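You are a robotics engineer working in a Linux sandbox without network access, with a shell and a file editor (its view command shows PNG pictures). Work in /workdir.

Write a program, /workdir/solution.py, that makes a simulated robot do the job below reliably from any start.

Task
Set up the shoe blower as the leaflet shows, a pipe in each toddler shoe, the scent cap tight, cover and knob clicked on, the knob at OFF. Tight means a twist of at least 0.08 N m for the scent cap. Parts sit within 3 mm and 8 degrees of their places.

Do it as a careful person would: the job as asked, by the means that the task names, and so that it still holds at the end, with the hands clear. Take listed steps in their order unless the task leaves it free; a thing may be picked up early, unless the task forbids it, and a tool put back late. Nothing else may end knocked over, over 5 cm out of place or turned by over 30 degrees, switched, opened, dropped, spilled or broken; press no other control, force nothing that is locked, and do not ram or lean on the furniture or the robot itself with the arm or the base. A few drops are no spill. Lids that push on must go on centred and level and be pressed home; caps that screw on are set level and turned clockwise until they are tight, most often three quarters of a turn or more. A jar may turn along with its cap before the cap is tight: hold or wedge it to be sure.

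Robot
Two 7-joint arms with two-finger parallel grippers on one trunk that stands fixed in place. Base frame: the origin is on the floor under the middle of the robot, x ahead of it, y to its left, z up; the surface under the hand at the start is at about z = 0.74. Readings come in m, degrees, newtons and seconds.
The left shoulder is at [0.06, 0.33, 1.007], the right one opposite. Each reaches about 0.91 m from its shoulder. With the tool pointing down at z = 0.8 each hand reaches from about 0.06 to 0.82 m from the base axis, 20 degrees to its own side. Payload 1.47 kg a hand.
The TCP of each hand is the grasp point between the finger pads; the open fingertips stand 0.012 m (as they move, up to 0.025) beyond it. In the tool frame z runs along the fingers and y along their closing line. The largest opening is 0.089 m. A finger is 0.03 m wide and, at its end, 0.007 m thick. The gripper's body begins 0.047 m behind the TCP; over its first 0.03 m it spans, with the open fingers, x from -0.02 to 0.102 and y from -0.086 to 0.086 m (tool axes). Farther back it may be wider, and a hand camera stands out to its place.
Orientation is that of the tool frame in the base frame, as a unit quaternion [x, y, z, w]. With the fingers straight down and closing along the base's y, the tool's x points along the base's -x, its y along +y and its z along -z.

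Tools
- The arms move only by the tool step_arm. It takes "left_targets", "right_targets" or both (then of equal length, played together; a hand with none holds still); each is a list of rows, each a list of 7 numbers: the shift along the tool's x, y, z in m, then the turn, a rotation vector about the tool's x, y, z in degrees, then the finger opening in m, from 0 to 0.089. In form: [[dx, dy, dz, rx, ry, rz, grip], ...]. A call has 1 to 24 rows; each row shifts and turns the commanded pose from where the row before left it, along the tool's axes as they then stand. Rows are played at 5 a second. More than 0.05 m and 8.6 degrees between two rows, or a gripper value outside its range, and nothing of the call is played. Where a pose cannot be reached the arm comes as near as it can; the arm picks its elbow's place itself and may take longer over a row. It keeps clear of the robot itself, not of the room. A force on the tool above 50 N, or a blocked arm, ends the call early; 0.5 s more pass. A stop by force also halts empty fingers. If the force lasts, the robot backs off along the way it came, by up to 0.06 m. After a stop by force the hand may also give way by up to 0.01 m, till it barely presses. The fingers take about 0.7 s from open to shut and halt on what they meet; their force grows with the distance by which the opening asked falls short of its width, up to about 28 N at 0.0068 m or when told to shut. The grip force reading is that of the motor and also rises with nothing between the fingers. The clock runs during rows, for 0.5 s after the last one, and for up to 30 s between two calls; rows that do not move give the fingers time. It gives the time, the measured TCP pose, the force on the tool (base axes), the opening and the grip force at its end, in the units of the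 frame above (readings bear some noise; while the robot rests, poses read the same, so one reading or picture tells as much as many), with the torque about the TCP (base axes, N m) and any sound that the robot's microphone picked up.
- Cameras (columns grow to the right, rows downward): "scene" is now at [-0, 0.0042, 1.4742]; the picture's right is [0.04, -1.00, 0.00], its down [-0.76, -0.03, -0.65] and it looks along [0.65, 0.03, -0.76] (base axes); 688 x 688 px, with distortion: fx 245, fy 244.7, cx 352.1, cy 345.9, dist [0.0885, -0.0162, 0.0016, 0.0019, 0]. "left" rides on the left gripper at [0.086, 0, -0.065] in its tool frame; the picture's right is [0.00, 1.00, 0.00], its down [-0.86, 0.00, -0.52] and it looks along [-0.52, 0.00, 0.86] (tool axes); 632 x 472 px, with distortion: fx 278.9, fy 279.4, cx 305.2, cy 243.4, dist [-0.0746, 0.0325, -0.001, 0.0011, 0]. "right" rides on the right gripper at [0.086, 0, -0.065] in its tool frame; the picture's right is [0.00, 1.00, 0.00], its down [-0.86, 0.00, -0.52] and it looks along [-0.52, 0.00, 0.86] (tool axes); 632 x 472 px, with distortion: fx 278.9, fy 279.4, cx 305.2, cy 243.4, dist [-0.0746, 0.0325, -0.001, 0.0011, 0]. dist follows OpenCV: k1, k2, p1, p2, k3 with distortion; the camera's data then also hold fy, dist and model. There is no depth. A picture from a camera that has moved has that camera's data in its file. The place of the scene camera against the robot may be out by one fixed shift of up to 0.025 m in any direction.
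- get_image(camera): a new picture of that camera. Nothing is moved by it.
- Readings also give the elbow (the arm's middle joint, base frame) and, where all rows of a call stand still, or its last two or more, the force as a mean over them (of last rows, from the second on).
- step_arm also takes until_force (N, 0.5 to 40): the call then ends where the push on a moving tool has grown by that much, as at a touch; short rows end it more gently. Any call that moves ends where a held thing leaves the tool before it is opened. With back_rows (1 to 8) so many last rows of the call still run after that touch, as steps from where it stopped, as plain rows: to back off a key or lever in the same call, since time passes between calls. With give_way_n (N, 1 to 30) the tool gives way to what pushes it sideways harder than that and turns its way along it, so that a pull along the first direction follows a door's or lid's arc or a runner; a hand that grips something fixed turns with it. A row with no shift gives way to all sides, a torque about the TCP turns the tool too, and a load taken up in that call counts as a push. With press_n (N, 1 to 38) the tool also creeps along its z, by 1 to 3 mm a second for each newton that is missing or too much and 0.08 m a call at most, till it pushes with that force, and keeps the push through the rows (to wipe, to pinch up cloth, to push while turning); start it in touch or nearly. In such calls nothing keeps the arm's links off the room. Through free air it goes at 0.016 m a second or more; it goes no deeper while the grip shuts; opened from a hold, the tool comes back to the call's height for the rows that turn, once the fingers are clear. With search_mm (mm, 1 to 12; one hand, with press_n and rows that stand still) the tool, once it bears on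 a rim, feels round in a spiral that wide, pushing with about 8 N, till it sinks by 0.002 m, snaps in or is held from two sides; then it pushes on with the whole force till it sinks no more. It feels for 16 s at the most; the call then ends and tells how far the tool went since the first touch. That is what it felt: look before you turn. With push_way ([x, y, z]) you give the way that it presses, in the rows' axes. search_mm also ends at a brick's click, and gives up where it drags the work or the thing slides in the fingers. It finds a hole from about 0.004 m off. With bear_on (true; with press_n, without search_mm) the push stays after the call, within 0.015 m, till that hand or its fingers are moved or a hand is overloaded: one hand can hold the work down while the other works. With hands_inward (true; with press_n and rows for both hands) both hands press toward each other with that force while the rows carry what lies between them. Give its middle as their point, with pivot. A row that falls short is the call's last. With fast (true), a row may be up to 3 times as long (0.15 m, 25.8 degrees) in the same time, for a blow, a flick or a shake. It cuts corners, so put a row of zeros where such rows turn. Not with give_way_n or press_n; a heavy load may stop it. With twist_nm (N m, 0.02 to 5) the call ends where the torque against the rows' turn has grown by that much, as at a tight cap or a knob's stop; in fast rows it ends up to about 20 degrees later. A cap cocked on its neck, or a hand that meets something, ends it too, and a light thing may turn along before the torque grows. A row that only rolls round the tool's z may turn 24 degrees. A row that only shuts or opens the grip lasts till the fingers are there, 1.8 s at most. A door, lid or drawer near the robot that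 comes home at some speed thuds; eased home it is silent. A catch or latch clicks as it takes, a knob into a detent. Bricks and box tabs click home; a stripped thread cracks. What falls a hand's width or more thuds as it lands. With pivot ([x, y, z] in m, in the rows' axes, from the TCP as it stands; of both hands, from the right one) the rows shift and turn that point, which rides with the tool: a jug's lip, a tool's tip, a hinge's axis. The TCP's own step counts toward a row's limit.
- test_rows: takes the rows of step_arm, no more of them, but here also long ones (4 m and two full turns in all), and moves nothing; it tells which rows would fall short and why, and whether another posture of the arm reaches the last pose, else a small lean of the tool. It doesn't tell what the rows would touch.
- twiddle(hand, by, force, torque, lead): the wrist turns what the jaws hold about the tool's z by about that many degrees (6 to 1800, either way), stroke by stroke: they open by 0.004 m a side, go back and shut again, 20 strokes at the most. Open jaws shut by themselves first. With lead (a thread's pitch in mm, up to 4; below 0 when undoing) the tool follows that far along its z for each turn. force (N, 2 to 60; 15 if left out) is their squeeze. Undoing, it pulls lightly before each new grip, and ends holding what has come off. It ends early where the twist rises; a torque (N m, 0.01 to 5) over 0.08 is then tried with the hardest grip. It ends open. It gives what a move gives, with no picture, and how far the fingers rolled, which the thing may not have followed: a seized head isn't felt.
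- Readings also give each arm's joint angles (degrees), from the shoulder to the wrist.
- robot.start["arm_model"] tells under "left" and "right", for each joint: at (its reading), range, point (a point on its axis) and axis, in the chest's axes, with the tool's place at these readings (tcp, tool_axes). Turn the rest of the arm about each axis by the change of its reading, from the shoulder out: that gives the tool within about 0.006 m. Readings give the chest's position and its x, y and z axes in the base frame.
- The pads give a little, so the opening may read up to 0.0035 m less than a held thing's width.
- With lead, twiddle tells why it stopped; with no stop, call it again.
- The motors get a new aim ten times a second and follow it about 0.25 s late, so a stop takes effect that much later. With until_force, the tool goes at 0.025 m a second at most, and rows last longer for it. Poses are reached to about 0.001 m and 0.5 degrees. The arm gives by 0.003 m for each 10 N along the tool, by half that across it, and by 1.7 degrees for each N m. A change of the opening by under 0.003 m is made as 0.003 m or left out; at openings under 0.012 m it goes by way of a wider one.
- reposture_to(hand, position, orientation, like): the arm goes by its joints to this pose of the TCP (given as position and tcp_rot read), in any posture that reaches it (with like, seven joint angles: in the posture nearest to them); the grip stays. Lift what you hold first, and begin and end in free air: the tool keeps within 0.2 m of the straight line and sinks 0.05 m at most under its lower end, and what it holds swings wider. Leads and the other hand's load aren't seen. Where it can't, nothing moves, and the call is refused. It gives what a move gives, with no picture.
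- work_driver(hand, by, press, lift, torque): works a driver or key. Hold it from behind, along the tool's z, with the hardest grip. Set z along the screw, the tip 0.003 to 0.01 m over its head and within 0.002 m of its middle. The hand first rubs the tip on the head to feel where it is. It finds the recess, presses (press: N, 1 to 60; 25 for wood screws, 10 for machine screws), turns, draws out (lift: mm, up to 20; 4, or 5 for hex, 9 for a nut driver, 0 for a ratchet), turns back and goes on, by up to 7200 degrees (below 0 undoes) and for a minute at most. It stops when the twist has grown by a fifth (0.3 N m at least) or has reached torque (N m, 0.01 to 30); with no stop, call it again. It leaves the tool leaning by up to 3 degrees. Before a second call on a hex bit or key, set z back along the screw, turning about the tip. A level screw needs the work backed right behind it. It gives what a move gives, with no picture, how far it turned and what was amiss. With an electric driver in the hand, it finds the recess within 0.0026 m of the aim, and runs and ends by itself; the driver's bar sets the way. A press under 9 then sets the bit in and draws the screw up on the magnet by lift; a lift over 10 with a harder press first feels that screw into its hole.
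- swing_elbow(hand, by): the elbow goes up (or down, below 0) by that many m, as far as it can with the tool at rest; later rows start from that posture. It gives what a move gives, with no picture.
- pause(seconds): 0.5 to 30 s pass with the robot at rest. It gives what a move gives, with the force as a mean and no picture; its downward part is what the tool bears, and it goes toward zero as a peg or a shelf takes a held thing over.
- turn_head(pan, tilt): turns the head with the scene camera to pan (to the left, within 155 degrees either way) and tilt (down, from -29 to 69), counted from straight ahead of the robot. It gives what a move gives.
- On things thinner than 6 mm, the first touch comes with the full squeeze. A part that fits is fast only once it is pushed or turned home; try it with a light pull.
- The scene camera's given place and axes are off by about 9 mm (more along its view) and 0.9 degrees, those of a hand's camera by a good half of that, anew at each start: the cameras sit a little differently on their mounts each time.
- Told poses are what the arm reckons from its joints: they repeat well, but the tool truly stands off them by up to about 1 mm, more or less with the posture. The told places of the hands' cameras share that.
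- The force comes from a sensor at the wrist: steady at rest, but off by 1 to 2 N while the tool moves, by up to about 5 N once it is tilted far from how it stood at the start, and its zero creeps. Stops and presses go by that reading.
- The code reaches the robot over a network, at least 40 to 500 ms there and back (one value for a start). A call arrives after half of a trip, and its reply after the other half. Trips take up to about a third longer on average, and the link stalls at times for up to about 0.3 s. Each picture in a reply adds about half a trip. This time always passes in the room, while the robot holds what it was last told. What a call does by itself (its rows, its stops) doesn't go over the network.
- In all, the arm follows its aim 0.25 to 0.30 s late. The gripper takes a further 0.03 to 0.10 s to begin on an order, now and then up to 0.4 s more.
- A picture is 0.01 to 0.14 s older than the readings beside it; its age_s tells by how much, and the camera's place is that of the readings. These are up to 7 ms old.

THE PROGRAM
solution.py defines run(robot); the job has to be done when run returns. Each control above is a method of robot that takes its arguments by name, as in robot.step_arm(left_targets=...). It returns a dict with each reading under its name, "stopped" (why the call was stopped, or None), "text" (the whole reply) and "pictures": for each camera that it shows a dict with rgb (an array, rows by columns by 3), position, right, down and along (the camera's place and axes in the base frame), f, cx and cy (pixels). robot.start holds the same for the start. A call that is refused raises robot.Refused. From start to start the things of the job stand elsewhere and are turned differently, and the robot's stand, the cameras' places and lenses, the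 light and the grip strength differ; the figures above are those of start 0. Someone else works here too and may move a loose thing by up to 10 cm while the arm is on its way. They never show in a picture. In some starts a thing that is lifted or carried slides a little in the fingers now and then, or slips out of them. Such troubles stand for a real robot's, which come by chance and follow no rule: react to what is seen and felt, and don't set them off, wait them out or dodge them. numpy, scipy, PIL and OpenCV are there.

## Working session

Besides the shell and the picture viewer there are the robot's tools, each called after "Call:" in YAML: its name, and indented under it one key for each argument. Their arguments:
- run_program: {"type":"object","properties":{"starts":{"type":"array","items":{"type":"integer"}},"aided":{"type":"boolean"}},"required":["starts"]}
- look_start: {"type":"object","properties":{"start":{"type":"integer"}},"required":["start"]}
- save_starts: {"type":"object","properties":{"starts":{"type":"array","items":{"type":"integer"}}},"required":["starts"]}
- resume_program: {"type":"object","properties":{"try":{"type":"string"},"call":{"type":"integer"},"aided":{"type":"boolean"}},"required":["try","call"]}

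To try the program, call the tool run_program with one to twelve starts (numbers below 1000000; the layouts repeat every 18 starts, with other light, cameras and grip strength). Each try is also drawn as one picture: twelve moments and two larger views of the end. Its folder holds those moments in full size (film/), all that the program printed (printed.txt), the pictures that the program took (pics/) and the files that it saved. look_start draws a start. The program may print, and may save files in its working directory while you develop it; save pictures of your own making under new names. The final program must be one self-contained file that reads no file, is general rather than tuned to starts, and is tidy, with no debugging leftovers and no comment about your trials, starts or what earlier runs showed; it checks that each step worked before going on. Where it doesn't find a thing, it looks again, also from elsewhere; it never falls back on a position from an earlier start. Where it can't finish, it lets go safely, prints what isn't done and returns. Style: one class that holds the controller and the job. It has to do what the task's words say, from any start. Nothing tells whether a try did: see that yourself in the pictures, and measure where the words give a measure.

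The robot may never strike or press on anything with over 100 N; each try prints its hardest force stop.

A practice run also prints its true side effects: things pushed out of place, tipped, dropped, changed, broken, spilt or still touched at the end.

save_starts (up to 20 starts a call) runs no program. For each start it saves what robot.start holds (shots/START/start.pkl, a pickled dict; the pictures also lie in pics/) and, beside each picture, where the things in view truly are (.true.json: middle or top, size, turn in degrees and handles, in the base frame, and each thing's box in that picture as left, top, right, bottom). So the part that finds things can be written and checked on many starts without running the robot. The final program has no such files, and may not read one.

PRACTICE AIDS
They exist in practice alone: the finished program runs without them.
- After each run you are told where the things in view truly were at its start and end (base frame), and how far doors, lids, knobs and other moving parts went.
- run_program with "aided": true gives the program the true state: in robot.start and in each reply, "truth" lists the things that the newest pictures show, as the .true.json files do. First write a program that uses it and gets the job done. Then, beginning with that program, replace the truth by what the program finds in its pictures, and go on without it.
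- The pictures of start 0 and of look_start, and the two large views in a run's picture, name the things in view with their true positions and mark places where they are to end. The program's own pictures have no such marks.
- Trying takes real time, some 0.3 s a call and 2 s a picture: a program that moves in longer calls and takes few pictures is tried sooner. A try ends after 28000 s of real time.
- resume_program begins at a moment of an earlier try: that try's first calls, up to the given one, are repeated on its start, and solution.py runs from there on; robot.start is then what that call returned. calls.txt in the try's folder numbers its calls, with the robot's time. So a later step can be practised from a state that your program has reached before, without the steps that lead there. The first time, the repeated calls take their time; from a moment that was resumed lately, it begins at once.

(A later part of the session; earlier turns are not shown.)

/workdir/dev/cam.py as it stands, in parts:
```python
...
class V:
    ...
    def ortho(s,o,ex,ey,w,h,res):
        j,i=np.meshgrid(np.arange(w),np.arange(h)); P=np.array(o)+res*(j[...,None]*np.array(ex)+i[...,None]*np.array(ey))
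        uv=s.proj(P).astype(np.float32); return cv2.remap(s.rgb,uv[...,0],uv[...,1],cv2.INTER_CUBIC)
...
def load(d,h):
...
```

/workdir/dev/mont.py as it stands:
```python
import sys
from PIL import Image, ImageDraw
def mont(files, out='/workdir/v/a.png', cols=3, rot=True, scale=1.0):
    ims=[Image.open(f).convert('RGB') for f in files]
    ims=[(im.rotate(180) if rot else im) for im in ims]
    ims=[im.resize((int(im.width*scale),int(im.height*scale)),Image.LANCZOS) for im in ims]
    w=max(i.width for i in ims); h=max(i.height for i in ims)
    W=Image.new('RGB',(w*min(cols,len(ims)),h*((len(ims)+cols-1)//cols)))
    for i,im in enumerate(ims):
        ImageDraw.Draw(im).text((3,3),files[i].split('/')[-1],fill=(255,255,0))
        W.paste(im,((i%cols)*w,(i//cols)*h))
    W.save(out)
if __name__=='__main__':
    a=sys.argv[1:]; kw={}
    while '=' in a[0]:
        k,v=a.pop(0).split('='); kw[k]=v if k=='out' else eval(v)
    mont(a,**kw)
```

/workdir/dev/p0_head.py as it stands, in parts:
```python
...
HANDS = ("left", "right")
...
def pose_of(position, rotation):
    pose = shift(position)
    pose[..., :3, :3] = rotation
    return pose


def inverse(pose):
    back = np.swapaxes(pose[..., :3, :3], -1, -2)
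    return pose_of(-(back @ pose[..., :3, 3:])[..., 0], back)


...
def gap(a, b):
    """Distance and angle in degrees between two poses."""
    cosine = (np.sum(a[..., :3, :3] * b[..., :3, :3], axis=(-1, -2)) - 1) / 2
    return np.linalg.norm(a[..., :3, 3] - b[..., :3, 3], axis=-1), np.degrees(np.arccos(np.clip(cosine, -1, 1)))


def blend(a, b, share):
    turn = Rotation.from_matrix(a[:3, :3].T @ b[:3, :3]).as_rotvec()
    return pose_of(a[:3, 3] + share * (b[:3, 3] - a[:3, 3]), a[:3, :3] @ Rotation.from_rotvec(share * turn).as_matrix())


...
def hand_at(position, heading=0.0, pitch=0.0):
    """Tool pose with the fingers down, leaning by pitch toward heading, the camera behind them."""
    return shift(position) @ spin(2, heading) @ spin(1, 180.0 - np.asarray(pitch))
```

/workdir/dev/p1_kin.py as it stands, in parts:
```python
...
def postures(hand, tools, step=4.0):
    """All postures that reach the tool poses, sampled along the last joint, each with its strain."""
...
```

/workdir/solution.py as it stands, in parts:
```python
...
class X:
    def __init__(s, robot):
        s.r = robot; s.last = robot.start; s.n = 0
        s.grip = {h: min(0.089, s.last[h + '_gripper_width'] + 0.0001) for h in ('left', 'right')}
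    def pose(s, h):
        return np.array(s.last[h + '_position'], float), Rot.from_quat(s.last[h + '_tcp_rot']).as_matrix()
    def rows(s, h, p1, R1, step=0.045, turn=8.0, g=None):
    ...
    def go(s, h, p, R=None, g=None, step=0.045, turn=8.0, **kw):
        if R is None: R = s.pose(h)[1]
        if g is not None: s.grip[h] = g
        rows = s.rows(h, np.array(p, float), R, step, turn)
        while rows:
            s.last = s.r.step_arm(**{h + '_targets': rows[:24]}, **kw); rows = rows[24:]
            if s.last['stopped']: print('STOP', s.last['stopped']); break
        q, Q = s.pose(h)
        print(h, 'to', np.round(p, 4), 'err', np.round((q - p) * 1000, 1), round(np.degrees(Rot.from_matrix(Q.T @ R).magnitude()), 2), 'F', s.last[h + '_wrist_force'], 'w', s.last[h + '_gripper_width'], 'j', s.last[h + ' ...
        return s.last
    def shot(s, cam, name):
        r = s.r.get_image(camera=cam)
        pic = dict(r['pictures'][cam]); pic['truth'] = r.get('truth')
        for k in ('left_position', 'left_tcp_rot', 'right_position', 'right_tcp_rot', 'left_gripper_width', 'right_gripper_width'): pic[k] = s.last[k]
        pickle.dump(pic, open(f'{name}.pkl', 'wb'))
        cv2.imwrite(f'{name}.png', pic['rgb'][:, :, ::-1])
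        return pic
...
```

```bash
cd /workdir/dev && cat > x.py <<'EOF'
import os, sys, pickle, time
np.set_printoptions(precision=4, suppress=True, linewidth=170)
CAM = np.array([0.086, 0, -0.0645]); ALONG = np.array([-0.5165, 0, 0.8563])
class X:
    def __init__(s, robot):
        s.r = robot; s.last = robot.start; s.n = 0
        s.grip = {h: min(0.089, s.last[h + '_gripper_width'] + 0.0001) for h in HANDS}
    def pose(s, h):
        return pose_of(s.last[h + '_position'], Rotation.from_quat(s.last[h + '_tcp_rot']).as_matrix())
    def rep(s, h, T, what):
        d = (s.pose(h)[:3, 3] - T[:3, 3]) * 1000
        extra = {k: v for k, v in s.last.items() if not (k.startswith(('left_', 'right_', 'chest', 'head')) or k in ('text', 'pictures', 'truth', 'time_s') or 'allow a turn' in k) and v}
        print(what, h, 't%.1f' % s.last['time_s'], T[:3, 3].round(4), 'err', d.round(1), round(gap(s.pose(h), T)[1], 1), 'F', s.last[h + '_wrist_force'], 'w', s.last[h + '_gripper_width'], 'j', np.round(s.last[h + '_joint angles']).astype(int), extra or '')
    def rows(s, h, T, step=0.045, turn=8.0):
        T0 = s.pose(h); d, a = gap(T0, T); n = max(1, int(np.ceil(max(d / step, a / turn)))); out = []
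        for i in range(n):
            D = inverse(blend(T0, T, i / n)) @ blend(T0, T, (i + 1) / n)
            out.append([*map(float, D[:3, 3]), *map(float, Rotation.from_matrix(D[:3, :3]).as_rotvec(degrees=True)), float(s.grip[h])])
        return out
    def go(s, h, T, g=None, step=0.045, turn=8.0, **kw):
        if g is not None: s.grip[h] = g
        rows = s.rows(h, T, step, turn)
        while rows:
            s.last = s.r.step_arm(**{h + '_targets': rows[:24]}, **kw); rows = rows[24:]
            if s.last['stopped']: break
        s.rep(h, T, 'go'); return s.last
    def still(s, h, n=1, g=None, **kw):
        if g is not None: s.grip[h] = g
        T = s.pose(h)
        s.last = s.r.step_arm(**{h + '_targets': [[0, 0, 0, 0, 0, 0, s.grip[h]]] * n}, **kw); s.rep(h, T, 'still'); return s.last
    def jump(s, h, T):
        q, c = postures(h, T, 2.0); i = np.argmin(c)
        if not np.isfinite(c[i]): print('UNREACHABLE', h, T[:3, 3]); return False
        t = time.time()
        try: s.last = s.r.reposture_to(hand=h, position=[float(v) for v in T[:3, 3]], orientation=[float(v) for v in Rotation.from_matrix(T[:3, :3]).as_quat()], like=[float(v) for v in q[i]])
        except s.r.Refused as e: print('REFUSED', e, q[i].round()); return False
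        s.rep(h, T, 'jump %.1fs %s' % (time.time() - t, q[i].round().astype(int))); return True
    def shot(s, cam, name=None):
        s.last = s.r.pause(seconds=0.5)
        r = s.r.get_image(camera=cam)
        pic = dict(r['pictures'][cam]); pic['truth'] = r.get('truth')
        for k in ('left_position', 'left_tcp_rot', 'right_position', 'right_tcp_rot', 'left_gripper_width', 'right_gripper_width'): pic[k] = s.last[k]
        if name is None: name = f'{cam[0].upper()}{s.n:02d}'; s.n += 1
        pickle.dump(pic, open(f'{name}.pkl', 'wb')); cv2.imwrite(f'{name}.png', pic['rgb'][:, :, ::-1]); print('  shot', name)
        return pic
    def look(s, h, target, dist, yaw=0, elev=59):
        T = hand_at([0, 0, 0], yaw, 59 - elev); T[:3, 3] = np.array(target) - T[:3, :3] @ (dist * ALONG + CAM)
        if s.jump(h, T): return s.shot(h)
EOF
cat > e3.py <<'EOF'
def run(robot):
    x = X(robot)
    # start 0
    x.jump('right', hand_at([0.42, -0.33, 1.0], -20))
    x.jump('left', hand_at([0.45, 0.33, 1.0], 20))
    x.shot('scene')
    for a in [([0.62,0.07,0.75],0.32,0,59),([0.62,0.07,0.75],0.32,-60,55),([0.62,0.1,0.75],0.32,40,60),([0.62,0.1,0.75],0.32,-110,60),([0.85,0.2,0.85],0.45,0,30),([0.75,0.3,0.85],0.40,-45,30),([0.6,0.7,0.8],0.45,60,35),
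              ([0.767,0.05,0.81],0.18,-10,50),([0.767,0.19,0.81],0.16,0,55),([0.767,0.19,0.81],0.16,-80,55)]:
        x.look('left', *a)
    x.jump('left', hand_at([0.45, 0.40, 1.0], 40))
    for a in [([0.62,0.0,0.75],0.32,0,59),([0.62,0.0,0.75],0.32,60,55),([0.62,-0.29,0.75],0.30,-20,60),([0.62,-0.29,0.75],0.30,70,60),
              ([0.722,-0.451,0.756],0.20,-30,59),([0.722,-0.451,0.756],0.20,40,59),([0.722,-0.451,0.756],0.20,90,59),([0.722,-0.451,0.756],0.20,-90,59),
              ([0.759,-0.321,0.79],0.20,80,30),([0.759,-0.321,0.79],0.19,55,25),([0.80,-0.379,0.78],0.17,20,45),
              ([0.767,-0.067,0.795],0.125,0,50),([0.767,-0.067,0.795],0.125,45,50),([0.767,-0.067,0.795],0.125,-30,50),([0.767,-0.067,0.795],0.125,0,30)]:
        x.look('right', *a)
    x.jump('right', hand_at([0.45, -0.30, 1.0], -20))
    # the left gripper seen by the right camera
    for hd in (0, 90):
        x.jump('left', hand_at([0.50, 0.05, 0.95], hd))
        for g in (0.089, 0.058, 0.03, 0.0):
            x.still('left', 1, g)
            if g == 0.089: x.look('right', [0.5, 0.05, 1.0], 0.27, 90, 5)
            else: x.shot('right')
            if hd == 0: x.shot('left', 'F%03d' % (g * 1000))
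        x.jump('right', hand_at([0.45, -0.30, 1.0], 90, 30))
EOF
cat p0_head.py p1_kin.py x.py e3.py > ../solution.py
```

```text
(no output)
```

Call:
run_program:
  starts: [0]

```text
start 0: the program ran to its end; ended at 176 s after 107 calls; force stops 0; side effects: none; picture: runs/005_start0/film.png
truly, at the start (base frame, m): riser tube middle [0.653, -0.205, 0.773], turned -90.0 degrees; air pipe middle [0.759, -0.205, 0.789], turned -90.0 degrees; riser tube middle [0.653, -0.263, 0.773], turned -90.0 degrees; air pipe middle [0.759, -0.263, 0.789], turned -90.0 degrees; riser tube middle [0.653, -0.321, 0.773], turned -90.0 degrees; air pipe middle [0.759, -0.321, 0.789], turned -90.0 degrees; riser tube middle [0.653, -0.379, 0.773], turned -90.0 degrees; air pipe middle [0.722, -0.451, 0.756], turned 90.0 degrees; air filter middle [0.593, -0.342, 0.77], turned -90.0 degrees; scent cartridge middle [0.59, -0.205, 0.769], turned -90.0 degrees; red toddler shoe middle [0.546, 0.399, 0.778], turned -78.0 degrees; red toddler shoe middle [0.724, 0.423, 0.778], turned -84.0 degrees; blue toddler shoe middle [0.634, 0.418, 0.778], turned -85.0 degrees; blue toddler shoe middle [0.828, 0.419, 0.778], turned -79.0 degrees; filter cover middle [0.53, -0.342, 0.762], turned -90.0 degrees; scent cap middle [0.488, -0.173, 0.759], turned -176.0 degrees
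truly, at the end (base frame, m): riser tube middle [0.653, -0.205, 0.773], turned -90.0 degrees; air pipe middle [0.759, -0.205, 0.789], turned -90.0 degrees; riser tube middle [0.653, -0.263, 0.773], turned -90.0 degrees; air pipe middle [0.759, -0.263, 0.789], turned -90.0 degrees; riser tube middle [0.653, -0.321, 0.773], turned -90.0 degrees; air pipe middle [0.76, -0.321, 0.789], turned -90.0 degrees; riser tube middle [0.653, -0.379, 0.773], turned -90.0 degrees; air pipe middle [0.722, -0.451, 0.756], turned 90.0 degrees; air filter middle [0.593, -0.342, 0.77], turned -90.0 degrees; scent cartridge middle [0.59, -0.205, 0.769], turned -90.0 degrees; red toddler shoe middle [0.546, 0.399, 0.778], turned -78.0 degrees; red toddler shoe middle [0.724, 0.423, 0.778], turned -84.0 degrees; blue toddler shoe middle [0.634, 0.418, 0.778], turned -85.0 degrees; blue toddler shoe middle [0.828, 0.419, 0.778], turned -79.0 degrees; filter cover middle [0.53, -0.342, 0.762], turned -90.0 degrees; scent cap middle [0.488, -0.173, 0.759], turned -176.0 degrees
6   48    8   77  -32   31 -136] right t132.5 [ 0.7651 -0.067   0.8426] err [ 0.7 -0.7 -0.6] 0.1 F [1.3, 0.5, 0.9] w 0.0889 j [  15   48    9   77  -33   31 -136] 
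  shot R21
jump 2.5s [-139   20  148  128  -11   69 -146] right t137.4 [ 0.45 -0.3   1.  ] err [-0.8 -0.6 -0.3] 0.2 F [0.3, 0.0, 0.0] w 0.0889 j [-130   22  140  128  -15   70 -143] 
jump 1.9s [ -13   16   50  106  -13   64 -138] left t140.7 [0.5  0.05 0.95] err [-0.3 -0.5  0.2] 0.1 F [-0.2, -0.1, 0.0] w 0.0889 j [ -12   16   50  106  -13   64 -138] 
still left t141.5 [0.4997 0.0495 0.9502] err [ 0.   0.4 -0.1] 0.1 F [0.0, 0.1, 0.1] w 0.0889 j [ -12   16   50  106  -13   64 -138] 
jump 3.2s [-101   15  112  123   46   61   78] right t146.6 [ 0.5    -0.1163  1.0547] err [ 0.3  0.3 -0.3] 0.2 F [0.4, 1.0, -0.8] w 0.0889 j [-98  18 110 123  43  59  80] 
  shot R22
  shot F089
still left t150.1 [0.4998 0.0499 0.9501] err [0. 0. 0.] 0.0 F [-0.2, 0.0, -0.1] w 0.0581 j [ -12   16   50  106  -13   64 -138] 
  shot R23
  shot F058
still left t153.3 [0.4998 0.0499 0.9501] err [0. 0. 0.] 0.0 F [-0.2, 0.1, -0.1] w 0.0299 j [ -12   16   50  106  -13   64 -138] 
  shot R24
  shot F030
still left t156.6 [0.4998 0.0499 0.9501] err [0. 0. 0.] 0.0 F [-0.1, -0.2, 0.2] w 0.0 j [ -12   16   50  106  -13   64 -138] 
  shot R25
  shot F000
jump 1.7s [-149   18  141  129   20   69   76] right t160.6 [ 0.45 -0.3   1.  ] err [-0.6 -0.1 -0.3] 0.3 F [-0.2, 0.5, -0.1] w 0.0889 j [-142   20  135  130   17   68   78] 
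jump 2.3s [-13  16  50 106 -13  64 -48] left t163.1 [0.5  0.05 0.95] err [0.4 0.1 0.2] 0.2 F [-0.4, 0.2, 0.2] w 0.0 j [ -9  15  46 106 -12  64 -49] 
still left t164.5 [0.5004 0.0501 0.9502] err [0. 0. 0.] 0.0 F [-0.3, -0.2, 0.3] w 0.0889 j [ -9  15  46 106 -12  64 -49] 
jump 1.1s [-101   15  112  123   46   61   78] right t166.1 [ 0.5    -0.1163  1.0547] err [-0.3 -0.1 -0.5] 0.0 F [0.2, 0.9, -0.6] w 0.0889 j [-98  18 110 123  43  59  80] 
  shot R26
still left t168.6 [0.5004 0.0502 0.9502] err [0.  0.1 0. ] 0.0 F [-0.1, -0.2, 0.2] w 0.0576 j [ -9  15  46 106 -12  64 -49] 
  shot R27
still left t171.0 [0.5004 0.0503 0.9502] err [0. 0. 0.] 0.0 F [-0.2, 0.1, 0.2] w 0.0297 j [ -9  15  46 106 -12  64 -49] 
  shot R28
still left t173.1 [0.5005 0.0503 0.9502] err [-0.1  0.   0. ] 0.0 F [-0.2, 0.1, 0.2] w 0.0 j [ -9  15  46 106 -12  64 -49] 
  shot R29
jump 1.5s [-149   18  141  129   20   69   76] right t175.9 [ 0.45 -0.3   1.  ] err [0.  0.  0.4] 0.2 F [-0.2, 0.7, -0.4] w 0.0889 j [-142   20  135  130   18   68   78]
```

```bash
cd /workdir; grep -v shot $(ls -d runs/*|tail -1)/printed.txt | cut -c1-210 | sed 's/  */ /g' | head -32
```

```text
jump 3.3s [-146 26 151 133 -13 70 -148] right t5.0 [ 0.42 -0.33 1. ] err [-0.2 0. 0. ] 0.2 F [0.3, 0.0, 0.0] w 0.0889 j [-137 29 144 133 -18 72 -144] 
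jump 2.7s [-143 20 147 128 -11 69 -150] left t9.1 [0.45 0.33 1. ] err [-0.3 0.4 -0.1] 0.1 F [0.1, -0.1, 0.0] w 0.0889 j [-134 22 139 128 -15 70 -147] 
jump 2.3s [ -8 19 42 99 -14 67 -142] left t13.5 [0.5407 0.07 0.9595] err [0.2 0.2 0.1] 0.4 F [-0.1, -0.4, 0.5] w 0.0889 j [ -8 20 42 99 -14 67 -142] 
jump 3.7s [-21 17 44 104 -10 61 146] left t21.1 [0.5731 0.1511 0.9535] err [-0.1 -0.1 -0.2] 0.2 F [0.0, 0.0, -0.1] w 0.0889 j [-22 17 45 104 -11 61 146] 
jump 3.5s [ 5 23 30 91 -11 69 -104] left t27.9 [0.5621 0.0514 0.9609] err [ 0.1 -0.1 -0.5] 0.3 F [0.0, 0.0, 0.4] w 0.0889 j [ 3 24 31 91 -12 70 -104] 
jump 2.8s [ -5 30 27 81 -15 73 94] left t33.7 [0.6459 0.1711 0.9609] err [-0.5 0.4 -0.5] 0.4 F [0.3, -0.1, 0.0] w 0.0889 j [ -6 30 28 81 -15 73 94] 
jump 3.7s [-130 13 149 124 -23 42 -148] left t40.3 [0.5664 0.2 1.0596] err [-0.5 -0.4 -0.1] 0.2 F [0.4, 0.1, 0.3] w 0.0889 j [-121 14 142 123 -27 43 -145] 
jump 3.7s [-100 14 82 109 14 57 108] left t47.1 [0.5801 0.4699 1.0347] err [ 0.1 -0.3 -0.3] 0.1 F [0.1, 0.1, 0.2] w 0.0889 j [-98 11 78 109 18 58 105] 
jump 3.1s [-153 26 147 132 -39 61 -108] left t53.1 [0.4679 0.4711 1.0335] err [-0.1 0.2 -0.1] 0.3 F [0.2, -0.6, -0.5] w 0.0889 j [-145 28 142 131 -43 64 -105] 
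jump 2.8s [ 11 61 31 42 -31 74 -158] left t58.1 [0.7464 0.0536 0.8974] err [-0.5 -0.3 -0.1] 0.3 F [0.2, -0.3, -0.1] w 0.0889 j [ 11 61 31 42 -31 73 -158] 
jump 0.8s [ -2 62 36 43 -33 78 -158] left t60.3 [0.7653 0.19 0.8826] err [ 0.2 1.1 -0.1] 0.2 F [-0.5, 0.2, 0.2] w 0.0889 j [ -3 62 37 44 -34 78 -158] 
UNREACHABLE left [0.7667 0.1917 0.8826]
jump 2.2s [-150 19 144 127 -12 69 -140] left t64.9 [0.45 0.4 1. ] err [-0.3 0. 0.1] 0.3 F [0.2, 0.1, 0.2] w 0.0889 j [-142 22 137 127 -15 70 -137] 
jump 3.3s [ 12 25 28 89 -12 70 -138] right t68.6 [0.5407 0. 0.9595] err [ 0.1 -0.2 -0.2] 0.3 F [0.3, 0.1, -0.2] w 0.0889 j [ 12 25 28 89 -12 70 -138] 
jump 4.0s [ -3 20 33 98 -10 62 152] right t76.2 [ 0.5731 -0.0811 0.9535] err [0.1 0.1 0. ] 0.2 F [0.1, 0.3, -0.2] w 0.0889 j [ 0 19 29 98 -8 62 151] 
jump 4.4s [ -45 14 56 111 -12 63 -144] right t83.9 [ 0.5584 -0.2676 0.9436] err [0. 0.2 0.3] 0.2 F [-0.1, 0.2, -0.3] w 0.0889 j [ -45 13 56 111 -12 63 -144] 
jump 3.3s [-39 19 42 102 -15 65 118] right t90.9 [ 0.5976 -0.3516 0.9436] err [-0.5 -0.1 0.2] 0.1 F [0.1, 0.2, -0.3] w 0.0889 j [-34 17 36 103 -12 64 116] 
jump 3.2s [ -26 46 25 72 -19 67 -150] right t98.0 [ 0.707 -0.4424 0.8628] err [-0.1 0.4 -0.2] 0.3 F [0.1, 0.2, -0.2] w 0.0889 j [ -27 46 27 72 -20 67 -149] 
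jump 3.7s [-24 46 19 70 -15 67 136] right t105.5 [ 0.7087 -0.4621 0.8628] err [-0.1 -0.2 -0.3] 0.2 F [0.2, 0.1, -0.4] w 0.0889 j [-22 45 16 70 -12 66 135] 
jump 1.1s [-24 50 21 63 -17 70 86] right t108.4 [ 0.722 -0.4683 0.8628] err [ 0. 0.4 -0.1] 0.1 F [0.0, 0.0, -0.1] w 0.0889 j [-25 50 23 63 -18 70 87] 
jump 2.4s [-20 48 18 66 -14 68 -92] right t113.8 [ 0.722 -0.4337 0.8628] err [ 0.1 -0.7 -0.3] 0.1 F [0.1, 0.2, -0.1] w 0.0889 j [-20 48 18 66 -14 68 -92] 
jump 2.7s [-30 57 32 58 3 71 88] right t119.4 [ 0.7474 -0.3869 0.875 ] err [-0.1 0.3 -0.3] 0.2 F [0.0, 0.8, -0.3] w 0.0889 j [-29 56 29 58 6 71 87] 
jump 1.0s [-38 40 34 93 16 40 100] right t122.0 [ 0.7217 -0.3742 0.8646] err [-0.4 0.1 -0.3] 0.1 F [0.6, 0.8, 0.4] w 0.0889 j [-36 39 30 93 20 40 98] 
jump 1.2s [-12 48 9 68 -1 51 154] right t125.0 [ 0.7799 -0.3863 0.8582] err [-0.1 -0.7 -0. ] 0.2 F [0.7, 0.6, 0.2] w 0.0889 j [-10 48 6 68 2 51 152] 
UNREACHABLE right [ 0.7815 -0.067 0.8404]
UNREACHABLE right [ 0.7773 -0.0567 0.8404]
UNREACHABLE right [ 0.7796 -0.0743 0.8404]
jump 6.5s [ 16 48 8 77 -32 31 -136] right t132.5 [ 0.7651 -0.067 0.8426] err [ 0.7 -0.7 -0.6] 0.1 F [1.3, 0.5, 0.9] w 0.0889 j [ 15 48 9 77 -33 31 -136] 
jump 2.5s [-139 20 148 128 -11 69 -146] right t137.4 [ 0.45 -0.3 1. ] err [-0.8 -0.6 -0.3] 0.2 F [0.3, 0.0, 0.0] w 0.0889 j [-130 22 140 128 -15 70 -143] 
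jump 1.9s [ -13 16 50 106 -13 64 -138] left t140.7 [0.5 0.05 0.95] err [-0.3 -0.5 0.2] 0.1 F [-0.2, -0.1, 0.0] w 0.0889 j [ -12 16 50 106 -13 64 -138] 
still left t141.5 [0.4997 0.0495 0.9502] err [ 0. 0.4 -0.1] 0.1 F [0.0, 0.1, 0.1] w 0.0889 j [ -12 16 50 106 -13 64 -138] 
jump 3.2s [-101 15 112 123 46 61 78] right t146.6 [ 0.5 -0.1163 1.0547] err [ 0.3 0.3 -0.3] 0.2 F [0.4, 1.0, -0.8] w 0.0889 j [-98 18 110 123 43 59 80] 
```

```bash
cd /workdir; d=runs/005_start0; python3 dev/mont.py $d/R14.png $d/R16.png $d/R18.png $d/R19.png $d/R22.png $d/R26.png $d/R28.png $d/F030.png $d/L06.png scale=0.9
```

```text
Traceback (most recent call last):
  File "/workdir/dev/mont.py", line 17, in <module>
    mont(a,**kw)
    ~~~~^^^^^^^^
  File "/workdir/dev/mont.py", line 4, in mont
    ims=[Image.open(f).convert('RGB') for f in files]
         ~~~~~~~~~~^^^
FileNotFoundError: [Errno 2] No such file or directory: 'scale=0.9'
```

View /workdir/v/a.png

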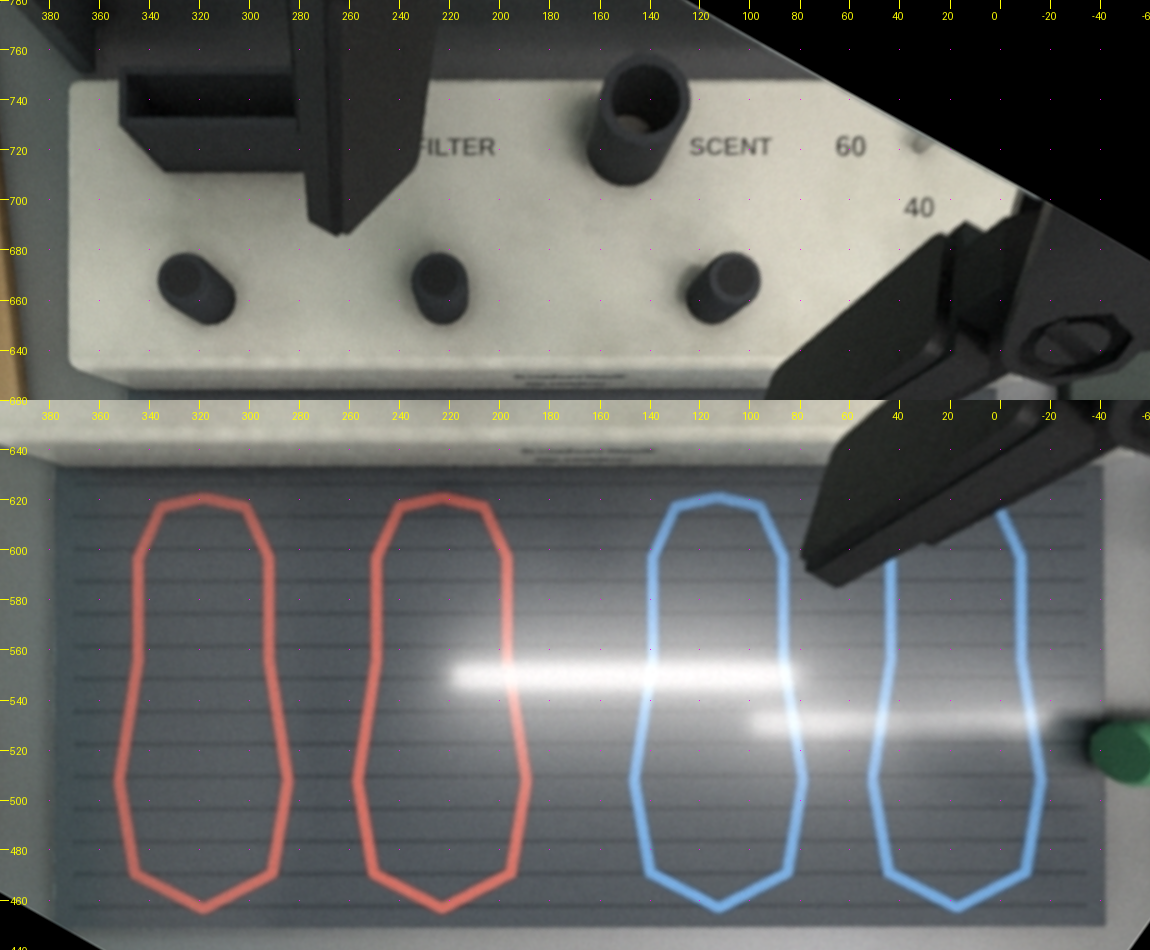

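```bash
cd /workdir; d=runs/005_start0; python3 dev/mont.py scale=0.85 $d/R14.png $d/R16.png $d/R18.png $d/R19.png $d/R22.png $d/R26.png $d/R28.png $d/F030.png $d/L06.png
```

```text
(no output)
```

View /workdir/v/a.png

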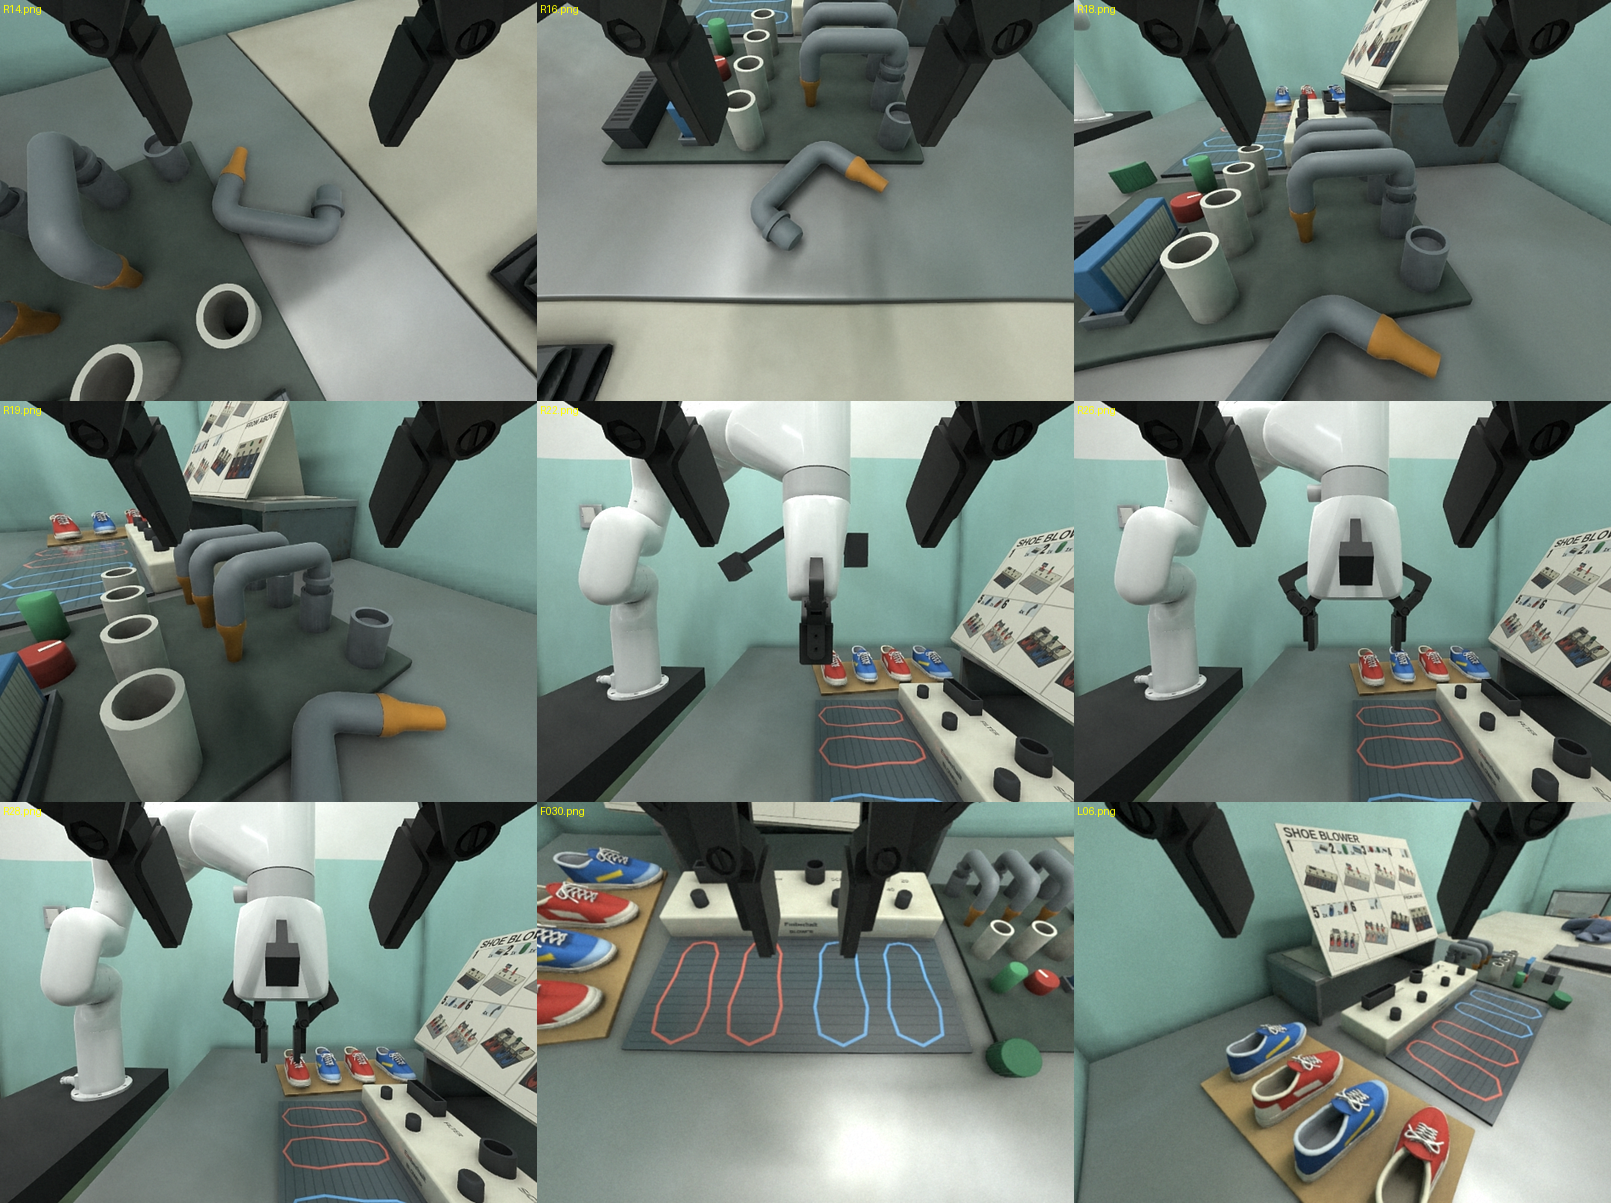

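```bash
cd /workdir/dev && cat > m2.py <<'EOF'
from cam import *
from PIL import Image, ImageDraw
def grid(v,o,eu,ev,u0,u1,v0,v1,res,step=0.01,gain=1.0):
    o=np.array(o,float);eu=np.array(eu,float);ev=np.array(ev,float)
    a=v.ortho(o+u0*eu+v1*ev,eu,-ev,int((u1-u0)/res),int((v1-v0)/res),res)
    a=(255*(a/255.)**(1/gain)).astype(np.uint8)
    im=Image.fromarray(a); d=ImageDraw.Draw(im)
    for b in np.arange(np.ceil(v0/step)*step,v1,step):
        d.text((1,(v1-b)/res-5),'%.0f'%(b*1000),fill=(255,255,0))
        for c in np.arange(np.ceil(u0/step)*step,u1,step): d.rectangle([((c-u0)/res,(v1-b)/res),((c-u0)/res+1,(v1-b)/res+1)],fill=(255,0,255))
    for c in np.arange(np.ceil(u0/step)*step,u1,step): d.text(((c-u0)/res-8,1),'%.0f'%(c*1000),fill=(255,255,0))
    return im
def row(ims,out='../v/a.png',cols=None):
    cols=cols or len(ims); rows=[ims[i:i+cols] for i in range(0,len(ims),cols)]
    W=Image.new('RGB',(max(sum(i.width for i in r) for r in rows),sum(max(i.height for i in r) for r in rows))); y=0
    for r in rows:
        x=0
        for i in r: W.paste(i,(x,y)); x+=i.width
        y+=max(i.height for i in r)
    W.save(out)
if __name__=='__main__':
    import os,shutil
    d='../runs/005_start0'
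    for n in range(22,30):
        if os.path.exists(f'{d}/R{n}.pkl'): shutil.move(f'{d}/R{n}.pkl',f'{d}/G{n}.pkl')
    L=load(d,'L'); R=load(d,'R')
    G={n:V(f'{d}/G{n}.pkl',R[0].corr) for n in range(22,30)}
    ims=[grid(G[22],[0.5,0.05,0.95],[1,0,0],[0,0,1],-0.12,0.08,-0.04,0.2,0.0005,0.02,1.5)]
    ims+=[grid(G[n],[0.5,0.04,0.95],[1,0,0],[0,0,1],-0.09,0.09,-0.04,0.2,0.0005,0.02,1.6) for n in (26,28,29)]
    ims+=[grid(R[4],[0,0,0.752],[1,0,0],[0,1,0],0.66,0.80,-0.52,-0.38,0.0003),grid(R[8],[0,-0.321,0],[1,0,0],[0,0,1],0.69,0.83,0.735,0.845,0.00025),grid(R[9],[0,-0.321,0],[1,0,0],[0,0,1],0.69,0.83,0.735,0.845,0.0003)]
    print([v.name[-7:] for v in R])
    row(ims,cols=4)
EOF
python3 m2.py
```

```text
36 345 1483 rms 0.5259680852994404 [-3.6848 -2.8544  3.7123] [-0.3718  0.3402 -0.6026]
per-view rms 0.49391385057303017 [-3.7172 -2.5395  3.2713] [-0.4017  0.3564 -0.6655] view sd [0.1349 0.1795 0.2588 0.4189 0.4726 0.3153]
65 131 1225 rms 0.6957707876471229 [ 1.0513  2.9535 -2.3159] [ 0.275   0.1888 -0.1657]
per-view rms 0.5908152819046832 [ 1.1541  2.5587 -1.8565] [ 0.2189  0.2153 -0.2174] view sd [0.3146 0.1227 0.148  0.6913 0.328  0.4659]
['R10.pkl', 'R11.pkl', 'R12.pkl', 'R13.pkl', 'R14.pkl', 'R15.pkl', 'R16.pkl', 'R17.pkl', 'R18.pkl', 'R19.pkl', 'R20.pkl', 'R21.pkl']
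```

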